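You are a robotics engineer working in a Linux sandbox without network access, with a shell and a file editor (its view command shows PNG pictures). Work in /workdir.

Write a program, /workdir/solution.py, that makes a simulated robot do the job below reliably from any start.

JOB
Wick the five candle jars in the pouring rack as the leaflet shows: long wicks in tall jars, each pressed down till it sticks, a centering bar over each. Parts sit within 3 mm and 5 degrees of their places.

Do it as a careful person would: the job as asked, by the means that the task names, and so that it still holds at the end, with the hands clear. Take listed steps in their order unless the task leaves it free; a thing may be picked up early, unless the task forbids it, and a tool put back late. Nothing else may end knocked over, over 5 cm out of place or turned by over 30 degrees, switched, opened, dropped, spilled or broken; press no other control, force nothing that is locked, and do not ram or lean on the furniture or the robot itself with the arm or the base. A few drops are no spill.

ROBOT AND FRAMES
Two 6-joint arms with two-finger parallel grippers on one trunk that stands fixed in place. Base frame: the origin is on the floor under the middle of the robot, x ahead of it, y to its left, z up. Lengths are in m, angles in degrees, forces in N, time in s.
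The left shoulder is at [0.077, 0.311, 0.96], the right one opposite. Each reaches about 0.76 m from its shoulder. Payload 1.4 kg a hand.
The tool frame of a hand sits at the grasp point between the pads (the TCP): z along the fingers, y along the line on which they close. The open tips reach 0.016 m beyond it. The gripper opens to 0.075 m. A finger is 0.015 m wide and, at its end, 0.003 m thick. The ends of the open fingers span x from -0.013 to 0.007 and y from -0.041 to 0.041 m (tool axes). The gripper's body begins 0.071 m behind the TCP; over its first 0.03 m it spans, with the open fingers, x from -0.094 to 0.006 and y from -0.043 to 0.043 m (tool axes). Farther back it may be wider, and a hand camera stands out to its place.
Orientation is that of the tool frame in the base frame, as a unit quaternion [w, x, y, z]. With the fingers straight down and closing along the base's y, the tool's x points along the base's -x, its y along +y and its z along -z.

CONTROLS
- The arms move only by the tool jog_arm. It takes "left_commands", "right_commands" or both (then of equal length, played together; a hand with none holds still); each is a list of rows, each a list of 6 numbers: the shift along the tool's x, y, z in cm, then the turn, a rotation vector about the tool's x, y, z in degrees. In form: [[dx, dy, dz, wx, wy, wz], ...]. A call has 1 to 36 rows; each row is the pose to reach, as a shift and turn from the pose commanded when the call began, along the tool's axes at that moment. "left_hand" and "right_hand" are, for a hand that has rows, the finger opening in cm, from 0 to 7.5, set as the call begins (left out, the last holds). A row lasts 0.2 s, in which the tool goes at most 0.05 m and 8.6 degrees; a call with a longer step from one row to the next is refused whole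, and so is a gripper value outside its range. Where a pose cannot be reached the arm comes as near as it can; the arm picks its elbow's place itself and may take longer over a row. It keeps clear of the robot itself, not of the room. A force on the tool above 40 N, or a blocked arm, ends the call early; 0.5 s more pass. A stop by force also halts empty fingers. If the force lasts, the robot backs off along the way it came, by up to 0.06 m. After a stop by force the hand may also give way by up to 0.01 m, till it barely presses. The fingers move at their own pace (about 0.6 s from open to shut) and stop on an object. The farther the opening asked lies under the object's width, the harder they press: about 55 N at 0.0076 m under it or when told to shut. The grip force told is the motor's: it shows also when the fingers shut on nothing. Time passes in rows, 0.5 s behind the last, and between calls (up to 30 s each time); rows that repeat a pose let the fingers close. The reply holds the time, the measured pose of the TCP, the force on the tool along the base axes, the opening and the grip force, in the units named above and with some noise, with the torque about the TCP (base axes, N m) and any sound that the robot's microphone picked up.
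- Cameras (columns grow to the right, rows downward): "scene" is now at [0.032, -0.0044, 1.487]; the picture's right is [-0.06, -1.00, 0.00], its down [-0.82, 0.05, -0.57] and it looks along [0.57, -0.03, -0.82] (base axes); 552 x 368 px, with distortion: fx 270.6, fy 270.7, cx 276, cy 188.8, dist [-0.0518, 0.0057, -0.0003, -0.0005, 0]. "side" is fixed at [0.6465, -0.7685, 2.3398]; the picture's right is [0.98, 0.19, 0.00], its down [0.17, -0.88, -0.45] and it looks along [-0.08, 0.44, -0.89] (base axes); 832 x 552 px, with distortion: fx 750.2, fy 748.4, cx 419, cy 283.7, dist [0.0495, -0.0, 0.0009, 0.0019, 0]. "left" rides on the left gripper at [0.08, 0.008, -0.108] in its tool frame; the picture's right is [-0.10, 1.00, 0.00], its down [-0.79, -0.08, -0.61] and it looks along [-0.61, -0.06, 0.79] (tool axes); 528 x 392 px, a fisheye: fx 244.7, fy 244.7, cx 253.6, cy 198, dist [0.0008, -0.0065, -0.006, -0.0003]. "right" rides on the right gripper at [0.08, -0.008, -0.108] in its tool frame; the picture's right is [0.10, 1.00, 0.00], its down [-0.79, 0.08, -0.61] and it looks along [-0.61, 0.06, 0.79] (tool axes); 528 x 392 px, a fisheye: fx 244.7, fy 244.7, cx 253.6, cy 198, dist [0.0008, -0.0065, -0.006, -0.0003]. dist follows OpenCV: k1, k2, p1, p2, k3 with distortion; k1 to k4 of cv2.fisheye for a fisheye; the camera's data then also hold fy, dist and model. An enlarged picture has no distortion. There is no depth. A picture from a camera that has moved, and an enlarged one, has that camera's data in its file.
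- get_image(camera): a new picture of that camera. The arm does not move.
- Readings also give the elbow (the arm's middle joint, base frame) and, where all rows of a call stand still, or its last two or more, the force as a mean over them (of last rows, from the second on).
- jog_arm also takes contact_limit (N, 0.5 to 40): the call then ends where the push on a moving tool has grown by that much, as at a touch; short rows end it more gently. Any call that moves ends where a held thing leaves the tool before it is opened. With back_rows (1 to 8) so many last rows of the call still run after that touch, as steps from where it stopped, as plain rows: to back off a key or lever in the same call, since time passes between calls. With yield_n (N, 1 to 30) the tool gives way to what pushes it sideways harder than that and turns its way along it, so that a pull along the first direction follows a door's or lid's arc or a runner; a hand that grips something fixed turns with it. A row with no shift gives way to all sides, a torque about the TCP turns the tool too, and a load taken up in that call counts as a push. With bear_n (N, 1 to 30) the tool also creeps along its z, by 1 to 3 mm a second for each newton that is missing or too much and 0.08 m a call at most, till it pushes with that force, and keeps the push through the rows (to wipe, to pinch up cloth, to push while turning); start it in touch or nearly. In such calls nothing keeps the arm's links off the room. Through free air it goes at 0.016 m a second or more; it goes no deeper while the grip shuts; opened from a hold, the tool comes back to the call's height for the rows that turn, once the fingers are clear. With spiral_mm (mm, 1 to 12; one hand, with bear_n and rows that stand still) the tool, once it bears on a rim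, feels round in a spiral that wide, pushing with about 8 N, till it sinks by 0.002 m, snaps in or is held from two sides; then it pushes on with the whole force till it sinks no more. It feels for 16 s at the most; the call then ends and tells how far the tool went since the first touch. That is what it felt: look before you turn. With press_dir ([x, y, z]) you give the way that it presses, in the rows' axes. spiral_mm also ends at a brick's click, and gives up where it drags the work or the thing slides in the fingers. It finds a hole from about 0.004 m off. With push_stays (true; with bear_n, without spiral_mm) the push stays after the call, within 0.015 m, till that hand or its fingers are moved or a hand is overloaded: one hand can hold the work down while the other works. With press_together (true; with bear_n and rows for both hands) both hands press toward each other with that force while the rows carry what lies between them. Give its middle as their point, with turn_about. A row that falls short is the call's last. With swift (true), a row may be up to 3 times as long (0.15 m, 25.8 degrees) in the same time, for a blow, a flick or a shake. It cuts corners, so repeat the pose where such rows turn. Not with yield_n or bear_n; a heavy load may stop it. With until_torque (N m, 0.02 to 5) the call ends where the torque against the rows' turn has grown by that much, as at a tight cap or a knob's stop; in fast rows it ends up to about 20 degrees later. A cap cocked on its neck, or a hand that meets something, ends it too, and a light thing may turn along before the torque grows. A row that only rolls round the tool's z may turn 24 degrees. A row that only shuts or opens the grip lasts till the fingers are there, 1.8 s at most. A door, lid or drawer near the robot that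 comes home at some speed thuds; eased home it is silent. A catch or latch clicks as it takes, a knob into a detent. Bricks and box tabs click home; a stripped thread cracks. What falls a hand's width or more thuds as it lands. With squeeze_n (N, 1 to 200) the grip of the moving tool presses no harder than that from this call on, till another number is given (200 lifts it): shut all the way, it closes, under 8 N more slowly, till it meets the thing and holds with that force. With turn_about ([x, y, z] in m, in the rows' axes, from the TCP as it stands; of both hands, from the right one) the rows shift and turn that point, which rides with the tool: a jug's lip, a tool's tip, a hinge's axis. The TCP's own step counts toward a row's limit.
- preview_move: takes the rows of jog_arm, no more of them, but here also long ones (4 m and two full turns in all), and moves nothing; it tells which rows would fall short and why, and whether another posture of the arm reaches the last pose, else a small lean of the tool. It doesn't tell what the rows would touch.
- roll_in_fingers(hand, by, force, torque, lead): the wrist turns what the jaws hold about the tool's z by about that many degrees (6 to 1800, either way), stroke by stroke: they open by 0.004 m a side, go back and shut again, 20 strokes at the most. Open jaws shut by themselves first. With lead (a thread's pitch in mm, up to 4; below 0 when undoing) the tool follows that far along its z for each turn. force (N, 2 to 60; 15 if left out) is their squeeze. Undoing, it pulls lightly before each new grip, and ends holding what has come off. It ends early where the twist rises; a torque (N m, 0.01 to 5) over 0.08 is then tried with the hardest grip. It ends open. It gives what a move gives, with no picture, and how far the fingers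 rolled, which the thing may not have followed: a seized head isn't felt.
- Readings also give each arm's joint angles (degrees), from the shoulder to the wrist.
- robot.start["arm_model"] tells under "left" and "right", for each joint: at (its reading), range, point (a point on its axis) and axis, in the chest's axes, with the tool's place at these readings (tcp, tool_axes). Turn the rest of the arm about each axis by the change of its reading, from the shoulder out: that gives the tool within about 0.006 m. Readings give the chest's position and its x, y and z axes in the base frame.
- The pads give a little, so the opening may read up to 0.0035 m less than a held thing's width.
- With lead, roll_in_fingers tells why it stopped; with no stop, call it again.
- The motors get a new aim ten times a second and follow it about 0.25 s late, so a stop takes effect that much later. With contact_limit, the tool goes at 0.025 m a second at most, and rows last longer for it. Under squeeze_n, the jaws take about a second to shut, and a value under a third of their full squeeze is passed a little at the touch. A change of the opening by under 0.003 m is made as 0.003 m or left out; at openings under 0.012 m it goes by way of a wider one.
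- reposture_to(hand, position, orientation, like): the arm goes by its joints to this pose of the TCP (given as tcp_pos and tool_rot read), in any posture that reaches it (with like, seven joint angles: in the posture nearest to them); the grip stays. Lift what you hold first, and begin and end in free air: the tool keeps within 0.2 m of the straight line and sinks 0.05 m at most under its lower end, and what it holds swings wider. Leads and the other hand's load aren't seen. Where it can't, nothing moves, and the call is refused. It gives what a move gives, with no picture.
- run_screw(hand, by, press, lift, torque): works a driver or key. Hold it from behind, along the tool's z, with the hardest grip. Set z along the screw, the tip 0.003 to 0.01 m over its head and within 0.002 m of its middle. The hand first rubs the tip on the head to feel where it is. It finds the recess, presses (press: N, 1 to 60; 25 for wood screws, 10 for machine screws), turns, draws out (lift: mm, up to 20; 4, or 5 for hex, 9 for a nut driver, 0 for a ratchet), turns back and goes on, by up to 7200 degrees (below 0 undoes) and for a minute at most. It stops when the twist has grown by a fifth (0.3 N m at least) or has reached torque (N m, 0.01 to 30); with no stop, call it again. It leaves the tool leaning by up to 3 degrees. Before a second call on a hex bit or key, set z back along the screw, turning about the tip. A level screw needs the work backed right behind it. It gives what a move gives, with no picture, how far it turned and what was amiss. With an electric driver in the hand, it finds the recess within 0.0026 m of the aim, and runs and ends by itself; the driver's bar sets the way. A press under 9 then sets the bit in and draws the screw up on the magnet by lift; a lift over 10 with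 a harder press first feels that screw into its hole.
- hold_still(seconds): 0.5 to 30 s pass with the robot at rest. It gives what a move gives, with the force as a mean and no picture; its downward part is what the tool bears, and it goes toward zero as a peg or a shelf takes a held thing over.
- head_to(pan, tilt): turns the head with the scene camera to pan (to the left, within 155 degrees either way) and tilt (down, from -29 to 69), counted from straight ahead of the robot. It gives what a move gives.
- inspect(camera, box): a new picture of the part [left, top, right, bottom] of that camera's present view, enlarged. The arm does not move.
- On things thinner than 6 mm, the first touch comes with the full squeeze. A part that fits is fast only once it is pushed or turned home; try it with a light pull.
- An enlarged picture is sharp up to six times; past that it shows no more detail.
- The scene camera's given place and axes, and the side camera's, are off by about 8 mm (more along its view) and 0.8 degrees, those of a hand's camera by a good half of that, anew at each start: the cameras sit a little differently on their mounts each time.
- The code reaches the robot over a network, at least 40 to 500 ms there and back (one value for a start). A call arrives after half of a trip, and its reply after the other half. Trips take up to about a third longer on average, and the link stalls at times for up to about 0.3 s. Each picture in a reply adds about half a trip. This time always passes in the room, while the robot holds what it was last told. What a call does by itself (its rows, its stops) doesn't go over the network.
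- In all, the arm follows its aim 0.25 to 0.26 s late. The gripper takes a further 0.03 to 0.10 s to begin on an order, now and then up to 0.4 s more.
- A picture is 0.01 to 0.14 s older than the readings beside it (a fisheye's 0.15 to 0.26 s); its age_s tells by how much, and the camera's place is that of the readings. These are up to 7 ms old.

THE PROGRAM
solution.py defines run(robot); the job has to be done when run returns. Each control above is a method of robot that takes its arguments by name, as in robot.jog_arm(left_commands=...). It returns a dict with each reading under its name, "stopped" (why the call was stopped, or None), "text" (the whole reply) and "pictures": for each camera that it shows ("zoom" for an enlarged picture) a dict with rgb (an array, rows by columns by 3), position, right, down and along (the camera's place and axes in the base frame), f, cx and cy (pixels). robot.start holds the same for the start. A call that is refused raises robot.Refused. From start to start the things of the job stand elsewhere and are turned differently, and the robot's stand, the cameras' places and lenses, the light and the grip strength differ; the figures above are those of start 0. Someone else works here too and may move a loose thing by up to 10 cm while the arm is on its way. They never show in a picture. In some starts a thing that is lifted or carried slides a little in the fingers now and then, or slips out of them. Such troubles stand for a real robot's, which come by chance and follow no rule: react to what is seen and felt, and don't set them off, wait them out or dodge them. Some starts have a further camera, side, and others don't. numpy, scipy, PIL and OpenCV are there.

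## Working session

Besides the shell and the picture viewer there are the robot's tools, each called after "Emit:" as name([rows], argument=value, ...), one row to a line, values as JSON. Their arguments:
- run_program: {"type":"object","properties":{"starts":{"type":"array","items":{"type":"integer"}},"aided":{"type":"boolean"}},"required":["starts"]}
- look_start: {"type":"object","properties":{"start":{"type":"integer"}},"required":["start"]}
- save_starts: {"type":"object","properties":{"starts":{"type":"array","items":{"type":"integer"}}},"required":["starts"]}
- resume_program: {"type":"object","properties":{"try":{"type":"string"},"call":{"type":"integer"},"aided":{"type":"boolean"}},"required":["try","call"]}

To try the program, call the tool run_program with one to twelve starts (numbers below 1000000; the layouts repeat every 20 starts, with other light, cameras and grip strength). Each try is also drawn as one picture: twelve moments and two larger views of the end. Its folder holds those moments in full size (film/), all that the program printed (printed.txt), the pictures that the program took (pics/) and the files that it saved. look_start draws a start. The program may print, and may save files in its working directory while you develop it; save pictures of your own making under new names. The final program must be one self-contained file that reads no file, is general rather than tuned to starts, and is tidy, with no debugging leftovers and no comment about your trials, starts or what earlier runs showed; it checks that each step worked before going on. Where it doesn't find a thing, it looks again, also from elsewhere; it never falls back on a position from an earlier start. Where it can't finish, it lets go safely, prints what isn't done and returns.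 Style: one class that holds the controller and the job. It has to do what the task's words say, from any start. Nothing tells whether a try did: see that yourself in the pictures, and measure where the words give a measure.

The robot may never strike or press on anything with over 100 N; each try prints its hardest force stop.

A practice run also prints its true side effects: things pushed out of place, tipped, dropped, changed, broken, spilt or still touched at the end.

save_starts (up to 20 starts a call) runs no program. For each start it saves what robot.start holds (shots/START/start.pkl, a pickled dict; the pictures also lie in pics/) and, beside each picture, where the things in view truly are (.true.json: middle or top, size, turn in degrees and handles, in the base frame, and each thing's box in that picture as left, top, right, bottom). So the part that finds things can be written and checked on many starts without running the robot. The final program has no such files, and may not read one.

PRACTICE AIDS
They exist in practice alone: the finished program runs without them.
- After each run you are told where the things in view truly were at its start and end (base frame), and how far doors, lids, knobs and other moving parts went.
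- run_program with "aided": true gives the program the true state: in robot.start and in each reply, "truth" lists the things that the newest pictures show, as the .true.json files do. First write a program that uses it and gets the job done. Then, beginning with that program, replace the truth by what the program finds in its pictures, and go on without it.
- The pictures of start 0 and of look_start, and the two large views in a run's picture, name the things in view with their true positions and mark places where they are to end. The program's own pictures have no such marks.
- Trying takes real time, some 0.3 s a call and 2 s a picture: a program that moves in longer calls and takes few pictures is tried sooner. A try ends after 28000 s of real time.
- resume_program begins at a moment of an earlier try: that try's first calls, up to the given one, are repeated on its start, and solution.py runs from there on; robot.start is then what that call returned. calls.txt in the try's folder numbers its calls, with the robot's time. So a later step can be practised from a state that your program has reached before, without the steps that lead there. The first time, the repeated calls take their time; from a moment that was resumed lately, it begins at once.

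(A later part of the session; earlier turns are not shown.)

```bash
cd /workdir; cat src/f_find.py
```

```text
    # ------------------------------------------------------------ finding

    def look_over(self, hand, middle, half, distances):
        """A picture of a patch of the bench, from a side from which it wasn't seen before."""
        arm = self.arms[hand]
        patch = middle + np.array(list(itertools.product(*[np.linspace(-h, h, 5) for h in half], (0, 0.07))))
        tools = self.vantages(hand, middle + UP * 0.02, distances, (0, 10, 20, 30), height=0.15)
        if not len(tools):
            return None
        cameras, tips = tools @ arm.mount, project(arm.lens, arm.mount, np.zeros(3))
        pixels = np.array([project(arm.lens, camera, patch) for camera in cameras])
        shown = (np.abs(pixels - [arm.lens["cx"], arm.lens["cy"]]) < LENS_FIELD).all(2) & (pixels[..., 1] < tips[1])
        shown &= ~hidden_by_stand(cameras[:, None, :3, 3], patch)
        sights = middle - cameras[:, :3, 3]
        distance, sights, novelty = np.linalg.norm(sights, axis=1), unit(sights), 0.7
        for spot, sight in self.looked_at:
            if np.linalg.norm(spot - middle) < 0.06:
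                novelty = np.minimum(novelty, np.linalg.norm(sights - sight, axis=1))
        joints = self.joints_for(hand, np.r_[tools, self.where(hand)[None]])[0]
        scores = (4 * shown.mean(1) + 3 * novelty - 2 * distance - np.abs(np.arccos(-sights[:, 2]) - 28 * DEG)
                  - 0.1 * np.abs(joints[:-1] - joints[-1]).max(1) - self.along_wicks(cameras[:, :2, 3], middle[:2]))
        best = self.travel_to_best(hand, tools, scores)
        if best is None:
            return None
        self.looked_at.append((middle, sights[best]))
        self.set_opening(hand, 0.075)
        return self.look(hand, patch)

    def along_wicks(self, eyes, middle):
        """Which eyes are in line with two loose wicks near a spot, so that these cover one another."""
        spots = [self.where(part)[:2, 3] for part in self.loose_parts() if part.kind == "wick"]
        pairs = itertools.combinations([spot for spot in spots if np.linalg.norm(spot - middle) < 0.25], 2)
        return np.any([np.abs((eyes - a) @ unit((b - a)[::-1] * [1, -1])) < 0.06 for a, b in pairs], axis=0)

    def hands_for(self, point):
        """Both hands, the nearer one first."""
        return HANDS if point[1] > 0 else HANDS[::-1]

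    def scan(self, view, camera, part, pose, shifts, shrink):
        """How well a part's outline and colour fit as it is shifted over the bench, and its share in view."""
        seen = self.seen_edges(view, camera, part, pose, None)
        if len(seen.points) < 15:
            return np.zeros(len(shifts)), 0
        every, swatch = 1 + len(seen.points) // (60 if part.grips else 150), swatch_of(part, pose)
        points, count = np.vstack([swatch, seen.points[::every]]), len(swatch)
        moves = self.pixel_slopes(view, camera, pose, points)[:, :, :2].astype(np.float32)
        pixels = project(view.picture, camera, points)[:, None].astype(np.float32) + shifts @ moves.swapaxes(1, 2)
        colour = 0.3 + 0.7 * (off_colour(view, part, pose, pixels[:count]) == 0).mean(0)
        return colour * outline_scores(view, pixels[count:], seen.normals[::every], shrink), seen.share

    def likely_poses(self, view, part, poses, shifts, shrink, count, allowed=lambda spots: 1):
        """The best-fitting of the given poses, each shifted over the bench; none close to a better one."""
        camera, found, chosen = self.camera(view.hand)[0], [], []
        for pose in poses:
            scores, share = self.scan(view, camera, part, pose, shifts, shrink)
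            middles = carry(pose, UP * part.height / 2) + np.pad(shifts, ((0, 0), (0, 1)))
            scores *= min(1, share + 0.3) * allowed(middles)
            for _ in range(3):
                best = scores.argmax()
                found.append((scores[best], middles[best], shifted(pose, [*shifts[best], 0])))
                scores[np.abs(shifts - shifts[best]).max(1) < 0.02] = 0
        for score, middle, pose in sorted(found, key=lambda option: -option[0]):
            if score > 0.12 and all(np.linalg.norm(middle - other) > 0.015 for other, _ in chosen):
                chosen.append((middle, pose))
                if len(chosen) == count:
                    break
        return [pose for _, pose in chosen]

    def spot_rack(self, hand, middle):
        """Look for the rack round a point of the bench and enter it. Tells whether it was found."""
        view = self.look_over(hand, middle, (0.16, 0.32), (0.42, 0.46, 0.5))
        if view is None:
            return False
        rack, camera = self.rack or new_part("rack"), self.camera(hand)[0]
        poses = [level_frame(middle + [*shift, height], yaw * DEG) for shift in square_grid(0.12, 0.12)
                 for height in (-0.02, 0, 0.02) for yaw in range(0, 180, 3)]
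        spread = np.diag(np.repeat([0.012, 2.5 * DEG], 3) ** 2)

        def best_fit(guesses):
            fits = [self.match(view, camera, rack, pose, spread, self.screens(but=rack)) for pose in guesses]
            return max(filter(None, fits), key=lambda fit: fit.quality * min(1, fit.share + 0.3), default=None)

        shrink = int(np.clip(view.picture["f"] / 60, 2, 4))
        fit = best_fit(self.likely_poses(view, rack, poses, square_grid(0.06, 0.005), shrink, 5))
        if fit is not None:     # the rings all look alike: try it shifted by whole rings as well
            fit = best_fit(fit.pose @ frame(ring_seat(index)) for index in range(5))
        if fit is not None:
            view = self.look(hand, carry(fit.pose, rack.skin))
            fit = best_fit(fit.pose @ frame(UP * height) for height in (-0.01, 0, 0.01))
        if fit is None or fit.quality < FAIR_FIT - 0.03 * sum(map(bool, self.stations)):
            return False
        if self.rack is not None and fit.pose[:3, 0] @ self.where(rack)[:3, 0] < 0:
            fit.pose = fit.pose @ level_frame((0, 0, 0), np.pi)
        self.add_part(rack, level_frame([*fit.pose[:2, 3], BOARD], yaw_of(fit.pose)),
                      [0.05, 0.05, 0.2 * MM, 0.1 * DEG, 0.1 * DEG, 0.2])
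        self.absorb(hand, rack, fit)
        self.rack = rack
        return True

    def find_rack(self):
        """Look for the rack where it was last, or else straight ahead, and to both sides of that."""
        middle = np.array([0.52, 0, BOARD]) if self.rack is None else self.where(self.rack)[:3, 3]
        tries = itertools.product((0, -0.1, 0.1), HANDS[::-1])
        if not any(self.spot_rack(hand, middle + [-0.4 * abs(aside), aside, 0]) for aside, hand in tries):
            raise RuntimeError("the rack was not found")

    def study_rack(self, hand, count):
        """Look at the rack from widely differing postures, to learn the arm's errors."""
        arm, visited, missed = self.arms[hand], [], 0
        for number in range(count):
            seats = sorted(carry(self.where(self.rack), [ring_seat(index) for index in range(5)]),
                           key=lambda seat: np.linalg.norm(seat - arm.points[0]))
            tools = self.vantages(hand, seats[1 + number % 2], (0.3, 0.36), (-10, 5, 20, 35), height=0.17)
            joints = self.joints_for(hand, tools)[0] * [2, 1, 1, 1.5, 2, 0.6]
            if visited:
                scores = np.min([np.linalg.norm(joints - old, axis=1) for old in visited], axis=0)
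            else:
                scores = -np.abs(joints[:, 4:]).sum(1) - tools[:, 2, 2]
            best = self.travel_to_best(hand, tools, scores)
            if best is not None:
                visited.append(joints[best])
                missed = 0 if self.observe(hand, [self.rack])[0] else missed + 1
                if missed > 1:
                    self.find_rack()

    def find_board(self):
        """Find the board under the rack, from its edges in the pictures of both hands."""
        board, views = self.board or new_part("board"), []
        middle = np.array([*self.where(self.rack)[:2, 3], BOARD]) - [0.06, 0, 0]
        for hand, side in (("left", 1), ("right", -1)):
            view = self.look_over(hand, middle + [0, side * 0.24, 0], (0.22, 0.22), (0.42, 0.46, 0.5))
            if view is not None:
                views.append((view, self.camera(hand)[0]))
        shifts, best = square_grid(0.02, 0.002), (0.28, None)
        for shift, yaw in itertools.product(square_grid(0.12, 0.04), np.arange(-3, 3.1, 0.5) * DEG):
            pose = level_frame(middle + [*shift, 0], yaw)
            scores = sum(np.multiply(*self.scan(view, camera, board, pose, shifts, 2)) for view, camera in views)
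            best = max(best, (np.max(scores), shifted(pose, [*shifts[np.argmax(scores)], 0])),
                       key=lambda option: option[0])
        if best[1] is None:
            return False
        self.add_part(board, best[1], [2 * MM, 2 * MM, 0.1 * MM, 0.05 * DEG, 0.05 * DEG, 0.5 * DEG])
        self.board = board
        return True

    def edge_gap(self, points):
        """How far points lie inside the board's edge (below 0: outside)."""
        return (BOARD_HALF - np.abs(carry(inverse(self.where(self.board)), points)[..., :2])).min(-1)

    def claim_edges(self, view, parts):
        """Mark the edges of known parts in a view, so that they don't count for another part."""
        camera = self.camera(view.hand)[0]
        for part in parts:
            seen = self.seen_edges(view, camera, part, self.where(part), self.screens(but=part))
            along = seen.normals[:, ::-1] * [1, -1] * view.picture["f"] / 100
            ends = np.stack([seen.pixels - along, seen.pixels + along], axis=1)
            cv2.polylines(view.free, list(np.round(ends).astype(np.int32)), False, 0, 3)
        view.maps = {}

    def fit_guess(self, view, model, pose, propped):
        """Fit a part near a guessed pose. Unless `propped`, it lies flat or on the board's edge."""
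        camera, middle = self.camera(view.hand)[0], carry(pose, UP * model.height / 2)
        gap, sight = self.edge_gap(middle), unit(middle - camera[:3, 3])
        askew, flat = 8 * DEG < tilt_of(pose) < 60 * DEG, abs(gap) > 0.04 and not propped
        if flat and askew:
            return None
        foot = TABLE if gap < -0.01 or (askew and gap < 0.04) else BOARD - 0.004 * (gap < 0.01)
        pose = shifted(pose, sight / sight[2] * (foot + 0.012 * propped - carry(pose, model.skin)[:, 2].min()))
        spread = np.diag([2.5 * MM, 2.5 * MM, 1.2 * MM, 0.7 * DEG, 0.7 * DEG, 4 * DEG] if flat else
                         [4 * MM] * 3 + [6 * DEG] * 3) ** 2
        spread[:3, :3] += propped * np.outer(sight, sight) * 0.02 ** 2
        return self.match(view, camera, model, pose, spread, self.screens())

    def guesses(self, view, model, middle, effort):
        """Fits of a model in a view of the bench round `middle`.

        From an effort of 1 on it may have fallen over, from 2 on it may lie on other things.
        """
        thin = model.kind == "wick"
        margin = 0.04 * effort if thin else 0.1 + 0.06 * effort
        back = self.where(self.board)[0, 3] + BOARD_HALF[0] + 0.06 * (not thin) + 0.02 * effort
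        front = STAND_FRONT + (0.035 if thin else 0.015)

        def allowed(spots):
            return (self.edge_gap(spots) > -margin) & (spots[:, 0] > front) & (spots[:, 0] < back)

        fits = []
        for roll, yaws in attitudes(model.kind, effort > 0):
            poses = [resting(model, turn(UP * yaw * DEG) @ turn([roll * DEG, 0, 0]), middle + [*shift, 0])
                     for yaw in yaws for shift in square_grid(0.11, 0.11)]
            shrink = {"jar": 3, "bar": 2, "wick": 2 if roll else 1}[model.kind]
            shifts = square_grid(0.055, (1 + shrink) * 0.6 * MM)
            fits += [self.fit_guess(view, model, pose, effort > 1)
                     for pose in self.likely_poses(view, model, poses, shifts, shrink, 4 if roll else 7, allowed)]
        return list(filter(None, fits))

    def find_parts(self, view, models, middle, effort):
        """Enter the new parts that a view shows, each after a closer look."""
        hand, camera = view.hand, self.camera(view.hand)[0]
        self.claim_edges(view, self.parts)
        fits = sum((self.guesses(view, model, middle, effort) for model in models), [])
        for _ in range(12):
            fits = sorted((fit for fit in fits if merit(view, fit) > (0.34 if fit.part.kind == "jar" else 0.42)),
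                          key=lambda fit: -merit(view, fit))
            if not fits:
                break
            sights = unit(np.array([carry(fit.pose, fit.part.swatch).mean(0) for fit in fits]) - camera[:3, 3])
            same = np.linalg.norm(sights - sights[0], axis=1) < 3 * DEG
            rivals = [(fit, model) for fit in list(itertools.compress(fits, same))[:6]
                      for model in (self.models["wick"] if fit.part.kind == "wick" else [fit.part])]
            fits = list(itertools.compress(fits, ~same))
            close = self.look(hand, np.vstack([carry(fit.pose, model.skin) for fit, model in rivals]))
            self.claim_edges(close, self.parts)
            closer = [self.refine(close, self.camera(hand)[0], model, fit.pose, fit.expected, fit.spread, 7,
                                  self.screens()) for fit, model in rivals]
            closer += [self.fit_guess(close, model, fit.pose, False) for fit, model in rivals if model.kind == "jar"]
            best = max((fit for fit in closer if fit and merit(close, fit) > 0.45),
                       key=lambda fit: evidence(close, fit), default=None)
            if best is not None and merit(close, best) > 0.52:
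                self.claim_edges(view, [self.enter(hand, best, merit(close, best))])

    def enter(self, hand, fit, belief):
        """Enter a newly found part."""
        part = copy.copy(fit.part)
        part.sure = belief > SURE_FIT - 0.05 and tilt_of(fit.pose) < 30 * DEG
        if not part.sure:
            self.looked_at.append((fit.pose[:3, 3], unit(fit.pose[:3, 3] - fit.camera[:3, 3])))
        self.add_part(part, fit.pose, 2 * np.sqrt(np.diag(fit.spread)))
        self.absorb(hand, part, fit)
        self.rest_on_bench(part)
        if part.round:          # its spin is free: set it so that its y axis is level
            level = inverse(part.pose)[:2, 2]
            part.pose = part.pose @ level_frame((0, 0, 0), np.arctan2(level[1], level[0]))
        return part

    def verify(self, part):
        """Look at a doubtful find from other sides. Forget it if it isn't there, or no hand gets near it."""
        middle, doubts, near = np.array([*self.where(part)[:2, 3], BOARD]), 0, False
        part.sure = True
        for hand in self.hands_for(middle) * 2:
            view = self.look_over(hand, middle, (0.06, 0.06), (0.3, 0.36))
            fit = view and self.fit_known(view, part, slack=np.diag(np.repeat(NUDGE, 3)))
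            near = near or view is not None
            if fit and fit.share > 0.6:
                self.claim_edges(view, [other for other in self.parts if other is not part])
                if merit(view, fit) > FAIR_FIT and self.track(view, part):
                    self.reconsider(self.close_up(hand, part), part)
                    self.check_way_up(part)
                    self.rest_on_bench(part)
                    return
                doubts += 1 + (merit(view, fit) < 0.35)
                if doubts > 1:
                    break
        if doubts > 1 or not near:
            self.forget(part)

    def check_way_up(self, part):
        """If a part is a jar, look along its axis to see at which end it is open."""
        middle, axis = carry(self.where(part), UP * part.height / 2), self.where(part)[:3, 2]
        views = ((0.22, 0.28), range(-38, 11, 8)) if abs(axis[2]) > 0.8 else ((0.28, 0.36), range(20, 69, 4))
        for hand in self.hands_for(middle) if part.kind == "jar" else ():
            tools = self.vantages(hand, middle, *views, height=0.11)
            sights = unit(middle - (tools @ self.arms[hand].mount)[:, :3, 3])
            tools = tools[np.abs(sights @ axis) > np.cos(27 * DEG)]
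            joints = self.joints_for(hand, np.r_[tools, self.where(hand)[None]])[0]
            if self.travel_to_best(hand, tools, -np.abs(joints[:-1] - joints[-1]).max(1)) is not None:
                self.reconsider(self.close_up(hand, part), part)
                return

    def verify_finds(self):
        for part in self.loose_parts():
            if not part.sure:
                self.verify(part)

    def forget(self, part):
        self.parts = [known for known in self.parts if known is not part]

    def lose(self, part):
        """Forget a part that is not where it was, and note where to look for it."""
        self.leads.append(np.array([*self.where(part)[:2, 3], BOARD]))
        self.forget(part)

    def loose_parts(self):
        return [part for part in self.parts if part.kind in KINDS and part.parent is None]

    def shortage(self):
        """How many parts of each name the job takes that are neither known nor given up."""
        needed = Counter(name_of(kind, size) for kind in KINDS for size in LEAFLET_ORDER)
        return needed - Counter(part.name for part in self.parts) - self.given_up

    def lacking(self):
        """The models of the parts that have to be looked for."""
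        return [model for kind in KINDS for model in self.models[kind] if self.shortage()[model.name]]

    def tiles(self):
        """The middles of patches that cover the board and its surroundings, right side first."""
        spots = [(-1, -3), (1, -3), (1, -1), (-1, -1), (-1, 1), (1, 1), (1, 3), (-1, 3)]
        return list(carry(self.where(self.board), [(0.115 * x, 0.11 * y, 0) for x, y in spots]))

    def search_patch(self, middle, models, effort):
        """Check on the known parts in a patch of the bench, and enter new ones."""
        views = (self.look_over(hand, middle, (0.15, 0.15), (0.36, 0.42)) for hand in self.hands_for(middle))
        view = next(filter(None, views), None)
        if view is None:
            return
        self.track(view, self.rack, ())
        for part in self.loose_parts():
            inside = np.linalg.norm(self.where(part)[:3, 3] - middle) < 0.22
            found = self.track(view, part, ()) if inside else None
            if found is False and self.observe(view.hand, [part])[0] is False:
                self.lose(part)
            elif found and effort and part.kind == "wick" and any(model.kind == "wick" for model in models):
                self.reconsider(self.close_up(view.hand, part), part)
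        self.find_parts(view, models, middle, effort)

    def search(self):
        """Look for what is missing: round its last place first, then everywhere, from ever new sides."""
        self.verify_finds()
        for effort in (1, 1, 2) if self.leads else (0, 1, 1, 2):
            places = self.leads[-3:] + sorted(self.tiles(), key=lambda tile: min(
                (np.linalg.norm(tile - lead) for lead in self.leads), default=0))
            for middle in places:
                if self.lacking():
                    self.search_patch(middle, self.lacking(), effort)
                    self.verify_finds()
        for model in self.lacking():
            print(f"a {model.name} was not found")
        self.given_up += self.shortage()
        self.leads = []

    def confirm(self, parts, times):
        """Look at some parts from new sides; tell for each whether it is there.

        It goes on till each has been found that many times, four looks at the most.
        """
        middle, votes = self.where(parts[-1])[:3, 3], np.zeros(len(parts))
        for hand in self.hands_for(middle) * 2:
            view = self.look_over(hand, middle, (0.045, 0.045), (0.3, 0.36))
            if view is not None:
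                votes += [{True: 1, None: 0, False: -0.6}[self.track(view, part)] for part in parts]
            if votes.min() >= times:
                break
        return votes > 0

    def survey(self):
        """Find the rack, learn the arms' errors on it, and find the board and the parts."""
        for hand in HANDS:
            if not self.calibrate_camera(hand):
                self.park(hand)
                self.calibrate_camera(hand)
        self.park("left")
        self.find_rack()
        for hand in HANDS[::-1]:
            self.study_rack(hand, 6)
        if not any(self.find_board() for _ in range(3)):
            raise RuntimeError("the board was not found")
        for middle in self.tiles():
            self.search_patch(middle, sum(self.models.values(), []), 0)
```

```bash
cd /workdir; cat src/c_filter.py; cat dev/mk.sh dev/res.sh
```

```text
class CandleWicker:
    """The controller and the job."""

    def __init__(self, robot):
        self.robot = robot
        self.reply = robot.start
        self.random = np.random.default_rng(0)
        self.parts = []
        self.rack = None
        self.board = None
        self.stations = [{} for _ in LEAFLET_ORDER]
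        self.models = {kind: [new_part(kind, size) for size in ((None,) if kind == "bar" else JAR_HEIGHT)]
                       for kind in KINDS}
        self.given_up = Counter()       # parts that were looked for in vain
        self.looked_at = []             # spots of the bench, and the directions they were seen along
        self.leads = []                 # where missing parts were last
        self.fallen = None              # a part that has just slipped out of a hand
        self.doubted = None             # a station at which something may have gone wrong
        self.attempt = None             # the hand and tool pose of the present step
        self.mishaps = []               # those of the steps that failed
        self.failures = Counter()
        self.sounds = []                # heard during the present step
        self.arms = {}
        self.unrest = 0                 # seconds to wait till a picture shows the arms at rest
        size = len(ARM_SPREAD)
        self.state = np.zeros(2 * size)
        self.covariance = np.diag(np.tile(ARM_SPREAD, 2) ** 2)
        for number, hand in enumerate(HANDS):
            arm = self.arms[hand] = arm_geometry(robot.start, hand)
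            arm.states = np.arange(size) + number * size
            arm.reading = arm.command = self.reading(hand)
            arm.opening = robot.start[f"{hand}_width"]
            arm.holding = None
            arm.trim = np.zeros(6)
            arm.lens = robot.start["pictures"][hand]
            arm.mount = inverse(arm.reading) @ camera_pose(arm.lens)
            self.state[arm.states[SAG]] = USUAL_SAG

    # ------------------------------------------------------------ the filter

    def reading(self, hand):
        w, x, y, z = self.reply[f"{hand}_tool_rot"]
        return frame(self.reply[f"{hand}_tcp_pos"], Rotation.from_quat([x, y, z, w]).as_matrix())

    def true_tool(self, hand, reading):
        """Where the tool truly is at a reading, and how that depends on the state."""
        arm = self.arms[hand]
        own = self.state[arm.states]
        joints = backward(arm, reading[None])[0][0]
        nominal, points, axes = forward(arm, joints)
        load = (np.cross(carry(nominal, [0, 0, -0.1]) - points, -UP) * axes).sum(1)[1:5]
        tool, points, axes = forward(arm, joints + own[OFFSET] + np.r_[0, own[SAG] * load, 0])
        tool = tool @ inverse(nominal) @ reading @ frame(own[TIP])
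        foot = frame(arm.points[0])
        tool = nudged(nudged(foot, own[BASE]) @ inverse(foot) @ tool, own[PLAY])
        by_joint = np.vstack([np.cross(axes, tool[:3, 3] - own[BASE][:3] - points).T, axes.T])
        slopes = np.zeros((6, len(self.state)))
        slopes[:, arm.states] = np.hstack([
            by_joint, by_joint[:, 1:5] * load, lever(tool[:3, 3] - arm.points[0]),
            twice(tool[:3, :3])[:, :3], np.zeros((6, 6)), np.eye(6)])
        return tool, slopes

    def chained(self, parent, pose, states):
        """A frame given in its parent's frame: its world pose and dependence on the state."""
        origin, parent_slopes = self.locate(parent)
        world = origin @ pose
        slopes = lever(world[:3, 3] - origin[:3, 3]) @ parent_slopes
        slopes[:, states] += twice(origin[:3, :3])
        return world, slopes

    def locate(self, item):
        """World pose, and its dependence on the state, of a part, a hand or the world (None)."""
        if item is None:
            return np.eye(4), np.zeros((6, len(self.state)))
        if isinstance(item, str):
            return self.true_tool(item, self.arms[item].reading)
        return self.chained(item.parent, nudged(item.pose, self.state[item.states]), item.states)

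    def where(self, item):
        return self.locate(item)[0]

    def camera(self, hand):
        arm = self.arms[hand]
        states = arm.states[MOUNT]
        return self.chained(hand, nudged(arm.mount, self.state[states]), states)

    def relative(self, hand, item):
        """The camera's pose, an item's pose, and how the item moves as that camera sees it."""
        (camera, camera_slopes), (pose, slopes) = self.camera(hand), self.locate(item)
        return camera, pose, slopes - lever(pose[:3, 3] - camera[:3, 3]) @ camera_slopes

    def add_part(self, part, pose, spread):
        """Enter a part at a world pose, or start its estimate afresh there."""
        if not hasattr(part, "states"):
            part.states = np.arange(6) + len(self.state)
            self.state = np.r_[self.state, np.zeros(6)]
            self.covariance = np.pad(self.covariance, (0, 6))
        if not any(part is known for known in self.parts):
            self.parts.append(part)
        part.pose, part.parent, part.play, part.flat = pose, None, NUDGE, not part.grips
        self.state[part.states] = 0
        self.covariance[part.states] = self.covariance[:, part.states] = 0
        self.loosen(part, spread)

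    def loosen(self, part, spread, axes=np.eye(3)):
        """Allow for a part having moved by `spread` along and about the given world axes."""
        mapping = twice(self.where(part.parent)[:3, :3].T @ axes) * np.array(spread)
        self.covariance[np.ix_(part.states, part.states)] += mapping @ mapping.T

    def attach(self, part, parent):
        """From now on the part moves with `parent`."""
        (pose, slopes), (origin, parent_slopes) = self.locate(part), self.locate(parent)
        mapping = np.eye(len(self.state))
        mapping[part.states] = twice(origin[:3, :3].T) @ (
            slopes - lever(pose[:3, 3] - origin[:3, 3]) @ parent_slopes)
        self.covariance = mapping @ self.covariance @ mapping.T
        part.pose, part.parent, part.flat = inverse(origin) @ pose, parent, False
        self.state[part.states] = 0

    def correct(self, measure):
        """An iterated Kalman step; `measure` gives errors of unit spread and their slopes."""
        before = self.state.copy()
        for _ in range(3):
            error, slopes = measure()
            error = error + slopes @ (self.state - before)
            shared = self.covariance @ slopes.T
            gain = shared @ np.linalg.inv(slopes @ shared + np.eye(len(error)))
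            self.state = before + gain @ error
        self.covariance -= gain @ shared.T
        self.covariance = (self.covariance + self.covariance.T) / 2
        for part in self.parts:
            twist, axis = self.state[part.states], part.pose[:3, 2]
            twist[3:] -= part.round * axis * (axis @ twist[3:])
            part.pose = nudged(part.pose, twist)
            self.state[part.states] = 0

    def constrain(self, part, support, pose, spread):
        """The part lies at `pose` in the frame of `support`, within `spread` per axis."""
        def measure():
            (actual, slopes), (origin, origin_slopes) = self.locate(part), self.locate(support)
            weights = twice(origin[:3, :3].T) / np.array(spread)[:, None]
            slopes = slopes - lever(actual[:3, 3] - origin[:3, 3]) @ origin_slopes
            return weights @ twist_between(actual, origin @ pose), weights @ slopes
        self.correct(measure)

    def note_motion(self, hand, reading):
        """The part of an arm's error that no model explains is forgotten as the arm moves on."""
        arm = self.arms[hand]
        change = twist_between(arm.reading, reading)
        travel = np.linalg.norm(change[:3]) + 0.2 * np.linalg.norm(change[3:])
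        arm.reading = reading
        if travel > 0.3 * MM:
            kept, states = np.exp(-0.02 - travel / 0.2), arm.states[PLAY]
            self.state[states] *= kept
            self.covariance[states] *= kept
            self.covariance[:, states] *= kept
            self.covariance[states, states] += (1 - kept ** 2) * PLAY_SPREAD ** 2

    # ------------------------------------------------------------ seeing

    def new_view(self, hand, picture):
        self.note_motion(hand, camera_pose(picture) @ inverse(self.arms[hand].mount))
        image = cv2.GaussianBlur(np.log(picture["rgb"].astype(np.float32) + 20), (0, 0), 0.8)
        steps = np.linalg.norm(np.diff(image[::3], axis=1), axis=2)
        grain = max(0.008, 2.5 * float(np.percentile(steps, 40)))
        cord = np.ones((int(picture["f"] / 70) * 2 + 3,) * 2)
        ridges = cv2.dilate(cv2.morphologyEx(image[..., 2], cv2.MORPH_TOPHAT, cord), np.ones((3, 3)))
        return SimpleNamespace(hand=hand, picture=picture, image=image, grain=grain, maps={}, ridges=ridges,
                               warmth=image[..., 0] - image[..., 2], free=np.ones(image.shape[:2], np.float32))

    def look(self, hand, points):
        """A picture from a hand, enlarged to show the given world points."""
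        time.sleep(self.unrest)
        self.unrest = 0
        lens = self.arms[hand].lens
        pixels = project(lens, self.camera(hand)[0], points)
        low = np.array([lens["cx"], lens["cy"]]) - LENS_FIELD
        high = np.minimum(low + 2 * LENS_FIELD, picture_size(lens) - 1)
        pixels = np.clip(pixels, low, high)
        half = np.maximum(np.ptp(pixels, axis=0) / 2 + 8, 40)
        middle = np.clip((pixels.min(0) + pixels.max(0)) / 2, low + 40, high - 40)
        box = np.r_[np.maximum(middle - half, low), np.minimum(middle + half, high)]
        reply = self.robot.inspect(camera=hand, box=[int(side) for side in box])
        return self.new_view(hand, reply["pictures"]["zoom"])

    def screens(self, but=None):
        """A test for which world points are hidden from an eye by the robot or known parts."""
        hands = [(inverse(self.where(hand)), hand_solids(self.arms[hand].opening, camera=False))
                 for hand in HANDS]
        others = [(part, self.where(part)) for part in self.parts if part is not but]

        def hidden(eye, points):
            result = hidden_by_stand(eye, points)
            for into, solids in hands:
                local_eye, local = carry(into, eye), carry(into, points)
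                for (_, planes), shift in solids:
                    result |= hidden_by_solid(local_eye - shift, local - shift, planes, 0.8 * MM)
            rays = unit(points - eye)
            for part, pose in others:
                offset = carry(pose, UP * part.height / 2) - eye
                if part.kind in ("rack", "board") or np.linalg.norm(np.cross(rays, offset), axis=1).min() < 0.05:
                    into = inverse(pose)
                    result |= hidden_by_part(part, carry(into, eye), carry(into, points), own=False)
            return result
        return hidden

    def seen_edges(self, view, camera, part, pose, hidden):
        """The part's visible edge points: their places, pixels, normals and edge numbers, and
        their share of all that face the camera."""
        eye = carry(inverse(pose), camera[:3, 3])
        points, facing = outline(part.edges, eye)
        if part.kind != "fingers":
            facing &= ~hidden_by_part(part, eye, points, own=True)
        points, tangents = carry(pose, points[facing]), part.edges[facing, 3:6] @ pose[:3, :3].T
        pixels = project(view.picture, camera, points)
        along = project(view.picture, camera, points + 1e-4 * tangents) - pixels
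        shown = in_picture(view.picture, pixels)
        if hidden is not None and shown.any():
            shown[shown] = ~hidden(camera[:3, 3], points[shown])
        return SimpleNamespace(points=points[shown], pixels=pixels[shown], share=shown.mean(),
                               normals=unit(along[shown, ::-1] * [1, -1]),
                               numbers=part.edges[facing, -1][shown].astype(int))

    def pixel_slopes(self, view, camera, pose, points):
        """How the points' pixels move with a twist of the part."""
        pixels = project(view.picture, camera, points)
        by_shift = np.stack([project(view.picture, camera, points + 1e-5 * axis) - pixels
                             for axis in np.eye(3)], axis=2) / 1e-5
        return np.concatenate([by_shift, np.cross((points - pose[:3, 3])[:, None], by_shift)], axis=2)

    def refine(self, view, camera, part, pose, expected, spread, reach, hidden):
        """Fit a part's edges from a pose that is within `reach` pixels of the truth."""
        prior = np.linalg.inv(spread)
        for trials, reach in ((40, reach), (12, min(reach, 4)), (1, 2)):
            seen = self.seen_edges(view, camera, part, pose, hidden)
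            count = len(seen.points)
            if count < 15:
                return None
            slopes = np.einsum("ni,nij->nj", seen.normals, self.pixel_slopes(view, camera, pose, seen.points))
            scale = np.linalg.norm(slopes[:, :3], axis=1)
            noise = np.hypot(0.25, 0.08 * MM * scale) * np.sqrt(max(count / 25, 1))
            width = float(np.clip(0.2 * MM * np.median(scale), 0.7, 1.6))
            scatter = np.linalg.inv(prior + 15 * slopes.T @ slopes / count / reach ** 2)
            starts = self.random.normal(size=(trials, 6)) @ np.linalg.cholesky(scatter).T
            starts[0] = 0
            widths = [w for w in (reach / 3, reach / 5) if w > width] + [width]
            twist, target, support = settle(edge_peaks(view, seen.pixels, seen.normals, int(reach) + 3),
                                            slopes, noise, prior, twist_between(pose, expected), starts, widths)
            pose = nudged(pose, twist)
        # Besides the noise of its points, each edge as a whole may lie a little off the model.
        weights = np.sqrt(support) / noise
        bias = np.eye(seen.numbers.max() + 1)[seen.numbers] * (weights * np.hypot(0.2, 0.15 * MM * scale))[:, None]
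        sizes = (bias ** 2).sum(0)
        rows = np.c_[slopes, target - slopes @ twist] * weights[:, None]
        rows -= bias @ (((1 - (1 + sizes) ** -0.5) / np.maximum(sizes, 1e-12))[:, None] * (bias.T @ rows))
        left, values, right = np.linalg.svd(rows[:, :6], full_matrices=False)
        strain, swatch = twist_between(expected, pose), swatch_of(part, pose)
        if hidden is not None:
            swatch = swatch[in_picture(view.picture, project(view.picture, camera, swatch))
                            & ~hidden(camera[:3, 3], swatch)]
        return SimpleNamespace(pose=pose, camera=camera, quality=support.mean(), share=seen.share,
                               strain=strain @ prior @ strain, weights=values[:, None] * right,
                               error=left.T @ rows[:, 6], points=seen.points, support=support, part=part,
                               expected=expected, spread=spread, swatch=swatch, normals=seen.normals)

    def match(self, view, camera, part, guess, spread, hidden):
        """The best fit of a part near a guessed pose, or None if it is out of sight."""
        points = self.seen_edges(view, camera, part, guess, None).points
        if len(points) < 15:
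            return None
        moves = self.pixel_slopes(view, camera, guess, points[::4])
        mean = moves.mean(0)
        shift_spread = mean @ spread @ mean.T
        by_shift = spread @ mean.T @ np.linalg.inv(shift_spread)
        rest = spread - by_shift @ mean @ spread
        reach = 3 * np.sqrt(np.linalg.eigvalsh(shift_spread)[-1])
        warp = 2.5 * np.sqrt(np.einsum("nij,jk,nik->n", moves, rest, moves).mean())
        if max(reach, warp) < 8:
            return self.refine(view, camera, part, guess, guess, spread, max(reach, warp, 4), hidden)
        size = np.ptp(project(view.picture, camera, points), axis=0).max()
        shrink, trials = int(np.clip(max(reach / 25, size / 130), 1, 6)), []
        for number in range(int(np.clip((warp / shrink) ** 2, 1, 80))):
            twist = self.random.multivariate_normal(np.zeros(6), rest, check_valid="ignore")
            pose = nudged(guess, twist) if number else guess
            seen = self.seen_edges(view, camera, part, pose, hidden)
            if len(seen.pixels) >= 15:
                score, shift = best_shift(view, seen, reach, shrink)
                trials.append((score, nudged(pose, by_shift @ shift)))
        fits = [self.refine(view, camera, part, pose, guess, spread,
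                            np.clip(warp, 2 + shrink, 4 + 2.5 * shrink), hidden)
                for _, pose in sorted(trials, key=lambda trial: -trial[0])[:4]]
        return max(filter(None, fits), key=lambda fit: fit.quality - 0.004 * fit.strain, default=None)

    def misfit(self, hand, item, fit):
        """How a fit differs from the filter's estimate: errors of unit spread and their slopes."""
        camera, pose, slopes = self.relative(hand, item)
        weights = fit.weights @ twice(fit.camera[:3, :3] @ camera[:3, :3].T)
        seen = camera @ inverse(fit.camera) @ fit.pose
        return weights @ twist_between(pose, seen) + fit.error, weights @ slopes

    def surprise(self, hand, item, fit):
        error, slopes = self.misfit(hand, item, fit)
        return error @ np.linalg.solve(slopes @ self.covariance @ slopes.T + np.eye(6), error)

    def absorb(self, hand, item, fit):
        """Feed a fit of a part, or of the hand's own fingers, to the filter."""
        self.correct(lambda: self.misfit(hand, item, fit))

    def fit_known(self, view, item, model=None, guess=None, slack=np.diag(np.repeat([0.15 * MM, 0.15 * DEG], 3))):
        """Fit a part, or another model in its stead, where the filter expects it or else at `guess`.

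        The columns of `slack` are twists by which it may be off besides.
        """
        camera, pose, slopes = self.relative(view.hand, item)
        spread = 2 * slopes @ self.covariance @ slopes.T + slack @ slack.T
        hidden = None if item in HANDS else self.screens(but=item)
        return self.match(view, camera, model or item, pose if guess is None else guess, spread, hidden)
#!/bin/bash
# builds main.py from src; solution.py = main.py + optional dev hook
cd /workdir; cat src/[a-z]_*.py > main.py; if [ -n "$1" ]; then cat main.py "$@" > solution.py; fi
if [ -n "$1" ]; then python3 dev/names.py solution.py; fi
#!/bin/bash
# dev/res.sh RUN CALL [hooks]: solution.py that resumes from a checkpoint
cd /workdir; R=$1; C=$2; shift; shift
cat > /tmp/res_hook.py <<EOT
def run(robot):
    import shutil;shutil.copy('/workdir/runs/$R/start.pkl','start.pkl')
    s,_=restore(robot,'/workdir/runs/$R/ck/$C.pkl');s.resumed=True;go(s)
EOT
bash dev/mk.sh dev/log.py /tmp/res_hook.py "$@"
```

```bash
cd /workdir; grep -nE '^(FILL|FAILURE|PRINT|END|CRASH|INJECT|  SITS|  LOSE|  VERIFY|  FORGET|  CHANGED)' runs/026_start1609/out.txt | cut -c1-200 | tail -70
```

```text
1177:  LOSE short wick [2073s t1001]
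1178:  FORGET short wick [2073s t1001]
1181:  VERIFY tall jar [2080s t1001]
1231:  VERIFY short wick [2141s t1037]
1267:  CHANGED short wick (296.7 174.8 750.1) t0.1 y155.1 -> tall wick (296.7 174.8 750.1) t0.1 y155.1
1325:  CHANGED tall wick (296.7 174.7 750.1) t0.1 y155.1 -> short wick (296.7 174.7 750.1) t0.1 y155.1
1333:  VERIFY short wick [2277s t1129]
1342:FILL jar 3 [2286s t1144]
1421:  CHANGED tall jar (331.8 -96.8 774.8) t90.0 y157.1 -> tall jar (306.3 -157.7 774.9) t90.0 y157.1
1620:  SITS tall jar 3 True [0.47 0.38]
1621:  SITS tall jar 3 True [0.47 0.38]
1623:PRINT the tall jar is in place at ring 4
1626:FILL wick 0 [2710s t1372]
1737:  SITS short wick 0 True [1.34 0.07]
1738:  SITS short wick 0 True [1.34 0.07]
1740:PRINT the short wick is in place at ring 1
1742:FILL wick 2 [2873s t1458]
1857:  SITS short wick 2 True [0.93 0.17]
1858:  SITS short wick 2 True [0.93 0.17]
1860:PRINT the short wick is in place at ring 3
1862:FILL wick 4 [3079s t1545]
1960:FAILURE ('wick', 4) RuntimeError("the short wick can't be put down as it is held") bring:2057 < put_down:2099 < fill:2259 < work:2353
1961:PRINT the short wick can't be put down as it is held
2007:FILL wick 4 [3361s t1698]
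2241:  SITS short wick 4 True [0.8  0.25]
2242:  SITS short wick 4 True [0.8  0.25]
2244:PRINT the short wick is in place at ring 5
2246:FILL wick 1 [3766s t1895]
2341:  SITS tall wick 1 True [0.63 0.14]
2342:  SITS tall wick 1 True [0.63 0.14]
2344:PRINT the tall wick is in place at ring 2
2346:FILL wick 3 [3895s t1960]
2461:  SITS tall wick 3 False [13.66  2.32]
2479:  SITS tall wick 3 False [11.82  2.32]
2480:FAILURE ('wick', 3) RuntimeError("the tall wick doesn't sit well") insert:2224 < fill:2255 < work:2353
2481:PRINT the tall wick doesn't sit well
2495:  SITS tall jar 3 True [0.29 0.04]
2496:  SITS tall jar 3 True [0.29 0.04]
2498:FILL wick 3 [4092s t2073]
2542:FAILURE ('wick', 3) RuntimeError('the tall jar is not as it should be') watch:2042 < bring:2054 < insert:2202 < fill:2255 < work:2353
2543:PRINT the tall jar is not as it should be
2638:  SITS tall jar 3 True [0.3  0.05]
2639:PRINT the tall jar at ring 4 is out of place
2640:  LOSE tall jar [4377s t2215]
2641:  FORGET tall jar [4377s t2215]
2651:  VERIFY tall jar [4391s t2223]
2665:FILL jar 3 [4408s t2237]
2775:  SITS tall jar 3 True [0.83 0.12]
2776:  SITS tall jar 3 True [0.83 0.12]
2778:PRINT the tall jar is in place at ring 4
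2781:FILL wick 3 [4580s t2320]
2790:  LOSE tall wick [4593s t2330]
2791:  FORGET tall wick [4593s t2330]
2792:FAILURE ('wick', 3) RuntimeError('the tall wick is not where it was') pick:1972 < fill:2253 < work:2353
2793:PRINT the tall wick is not where it was
3035:  VERIFY tall wick [5014s t2621]
3040:  FORGET tall wick [5022s t2636]
3041:PRINT a tall wick was not found
3300:  VERIFY tall wick [5396s t2899]
3311:  FORGET tall wick [5415s t2927]
3323:  VERIFY short wick [5439s t2942]
3328:  FORGET short wick [5444s t2955]
3344:PRINT a tall wick was not found
3345:FILL bar 0 [5476s t2972]
3480:  SITS bar 0 True [1.28 0.11]
3481:  SITS bar 0 True [1.28 0.11]
3483:PRINT the bar is in place at ring 1
3485:CRASH Traceback (most recent call last):
3510:PRINT Not done: wick at ring 4, bar at ring 2, bar at ring 3, bar at ring 4, bar at ring 5
3513:END {('jar', 2): 1, ('jar', 3): 1, ('wick', 4): 1, 'put down': 0, ('wick', 3): 3} [5639s t3067 calls 1332] {'jog_arm': 3168, 'inspect': 959} cpu 955
```

```bash
cd /workdir; sed -n 2425,2500p runs/026_start1609/out.txt | cut -c1-220
```

```text
      err (0.0 0.4 3.9) (0.0 0.2 -0.2) push trim (0.1 0.3 0.0)
    jog left n2  t2024 at (440.3 103.6 851.4) lag (1.0 -0.9 5.1) (-0.6 -0.0 -0.3) F (-0.8 0.0 0.4) w 0.0016 
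      err (1.2 -0.8 5.0) (-0.2 0.1 -0.2) push trim (0.3 0.2 0.0)
    jog left n2  t2026 at (440.3 104.1 851.1) lag (1.5 -0.8 4.8) (-0.7 0.0 -0.3) F (0.4 -0.7 2.0) w 0.0016 
      err (1.2 -0.3 4.7) (-0.2 0.1 -0.2) push trim (-0.2 0.6 0.0)
    jog left n2  t2027 at (439.4 103.7 850.5) lag (1.0 -1.6 5.6) (-0.5 -0.2 0.1) F (0.7 -1.0 1.4) w 0.0016 
      err (0.3 -0.7 5.6) (0.1 -0.2 0.2) push trim (-0.7 0.8 0.0)
  -> sink True risen 0.5
  PRESS_HOME tall wick rise -5.1 [4001s t2027]
  BEAR_DOWN tall wick rise -5.1  [4001s t2027]
    jog left n4  t2029 at (438.2 104.1 849.0) lag (8.9 -1.5 14.6) (-0.2 -2.7 0.0) F (0.3 -0.1 4.3) w 0.0016 
  BEAR_DOWN tall wick rise 0.0  [4008s t2029]
    jog left n5  t2030 at (437.4 103.8 847.7) lag (17.5 -2.1 28.3) (-0.1 -5.3 -0.1) F (0.9 -0.7 9.2) w 0.0016 
  BEAR_DOWN tall wick rise 0.0  [4016s t2030]
    jog left n4  t2032 at (436.9 103.5 846.7) lag (24.9 -2.9 39.0) (0.1 -7.5 -0.3) F (0.7 0.2 13.3) w 0.0016 
  BEAR_DOWN tall wick rise 0.0  [4024s t2032]
    jog left n4  t2034 at (437.3 104.0 845.4) lag (31.4 -2.9 46.2) (0.4 -8.9 -0.3) F (-0.8 -0.1 13.0) w 0.0016 
       TEXT heard: snap
  BEAR_DOWN tall wick rise 0.0  [4031s t2034]
    jog left n11  t2037 at (439.0 104.8 849.3) lag (1.7 -0.7 0.8) (-0.3 -0.3 0.1) F (0.7 -1.6 -0.9) w 0.0016 
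  -> press_home None risen -0.7
  -> seat_part True risen -0.7
  RELEASE left [4044s t2037]
    jog left n1  t2038 at (439.0 105.1 849.1) lag (1.6 -0.7 1.1) (-0.4 -0.3 -0.1) F (0.9 0.2 1.2) w 0.0016 
      err (0.0 0.4 -0.2) (0.1 0.1 0.0) push trim (-1.0 1.1 0.0)
    jog left n1 {'left_hand': 1.66} t2039 at (438.2 104.9 849.0) lag (0.7 -0.9 1.0) (-0.4 -0.1 -0.3) F (-0.6 0.8 -0.3) w 0.0167 
  BACK_OFF left [4051s t2039]
    jog left n4  t2040 at (436.2 105.7 891.3) lag (-1.5 -0.3 -2.8) (-0.1 0.5 -0.1) F (1.3 0.6 -1.5) w 0.0167 
      err (-2.2 0.8 -2.7) (0.5 0.5 0.1) push trim (-1.0 1.1 0.0)
    view 308 right f1214 grain 0.019 call 948
      tall jar: True q0.66/s6/v0.65 d (0.7 0.0 -0.0) (-0.0 -0.0 -0.1) now (438.9 102.8 757.8) t0.1 y118.8
      tall wick: True q0.56/s0/v0.30 q0.60/s3/v0.30 q0.66/s11/v0.29 d (1.5 -2.0 -3.9) (11.3 -0.9 -0.0) now (439.7 101.6 759.1) t11.6 y59.8
    view 309 left f1413 grain 0.015 call 949
      tall jar: True q0.93/s2/v0.75 d (0.1 -0.2 0.0) (0.0 0.0 -0.0) now (439.0 102.7 757.8) t0.1 y118.8
      tall wick: True q0.51/s5/v0.32 q0.74/s7/v0.53 d (-0.2 1.7 -8.9) (-9.6 -0.6 -0.3) now (439.5 103.4 750.1) t2.3 y60.2
  CHECK_WAY_UP tall wick [4059s t2040]
  SITS tall wick 3 False [13.66  2.32]
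  CONFIRM  2 [4059s t2040]
  TRAVEL left (429.6 104.2 952.2) head-135 lean-0 side0 [4059s t2040]
    jog left n5  t2046 at (429.4 105.0 950.6) lag (-0.5 0.9 -1.9) (0.6 0.1 -0.2) F (-1.1 -0.2 -0.5) w 0.0167 
    jog left n1 {'left_hand': 7.5} t2048 at (429.1 104.5 952.4) lag (-0.7 0.2 0.3) (0.1 -0.1 -0.1) F (-1.1 -0.1 -0.9) w 0.0751 
    view 310 left f772 grain 0.015 call 952
  look_over left (439.5 103.4 750.1) 
      tall jar: True q0.84/s1/v0.80 d (0.1 0.0 -0.0) (-0.0 -0.0 -0.0) now (439.1 102.7 757.8) t0.1 y118.8
      tall wick: True q0.68/s5/v0.56 q0.75/s4/v0.58 d (1.0 1.3 0.3) (0.7 -0.9 -0.0) now (440.6 104.6 750.4) t3.5 y60.2
  TRAVEL right (405.6 59.4 944.3) head60 lean-20 side0 [4067s t2048]
  PARK left [4067s t2048]
    jog left n31  t2058 at (290.2 438.9 970.4) lag (-0.4 -1.1 0.1) (-0.1 -0.1 -0.4) F (-1.5 -0.3 -0.8) w 0.0751 
    jog right n13  t2061 at (402.4 58.9 946.3) lag (-2.7 -0.8 2.4) (0.1 -0.0 0.3) F (-1.8 -1.1 -0.7) w 0.0751 
    view 311 right f791 grain 0.019 call 956
  look_over right (439.5 103.4 750.1) 
      tall jar: True q0.69/s3/v0.73 d (-0.0 0.0 0.1) (-0.0 0.0 -0.0) now (439.1 102.7 757.9) t0.1 y118.7
      tall wick: True q0.59/s11/v0.35 q0.63/s13/v0.38 q0.71/s20/v0.37 d (0.3 1.1 2.1) (-4.5 3.7 -0.0) now (441.0 105.8 752.4) t2.3 y60.1
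  -> confirm [ True  True]
  SITS tall wick 3 False [11.82  2.32]
FAILURE ('wick', 3) RuntimeError("the tall wick doesn't sit well") insert:2224 < fill:2255 < work:2353
PRINT the tall wick doesn't sit well
CHECKPOINT 956 call 956
  BACK_OFF left [4080s t2061]
CHECK_STATION 3 [4080s t2061]
  CONFIRM  1 [4080s t2061]
  TRAVEL left (415.8 115.2 958.3) head-45 lean-10 side0 [4080s t2061]
  PARK right [4080s t2061]
    jog right n23  t2069 at (291.8 -438.9 969.5) lag (1.8 0.9 -1.0) (0.1 -0.0 0.3) F (0.9 0.6 0.7) w 0.0751 
    jog left n16  t2073 at (416.3 116.3 961.9) lag (0.6 1.1 3.6) (-0.0 -0.4 0.4) F (-3.3 1.8 -0.6) w 0.0751 
    view 312 left f763 grain 0.018 call 959
  look_over left (439.1 102.7 757.9) 
      rack: True q0.74/s2/v0.25 q0.74/s1/v0.25 d (-0.1 -0.1 0.0) (-0.0 0.0 0.1) now (439.1 24.6 749.7) t0.1 y90.0
      tall jar: True q0.76/s4/v0.75 d (0.2 -0.0 0.1) (0.0 0.0 0.0) now (439.1 102.6 757.9) t0.1 y118.8
  -> confirm [ True  True]
  SITS tall jar 3 True [0.29 0.04]
  SITS tall jar 3 True [0.29 0.04]
  -> check_station True
FILL wick 3 [4092s t2073]
  PLAN left tall wick at (441.0 105.6 752.5) t2.4 y60.1 cost 1.0 width 3 tool (441.5 105.8 838.8) head60 lean7 side0  1s
  PICK  [4093s t2073]
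```

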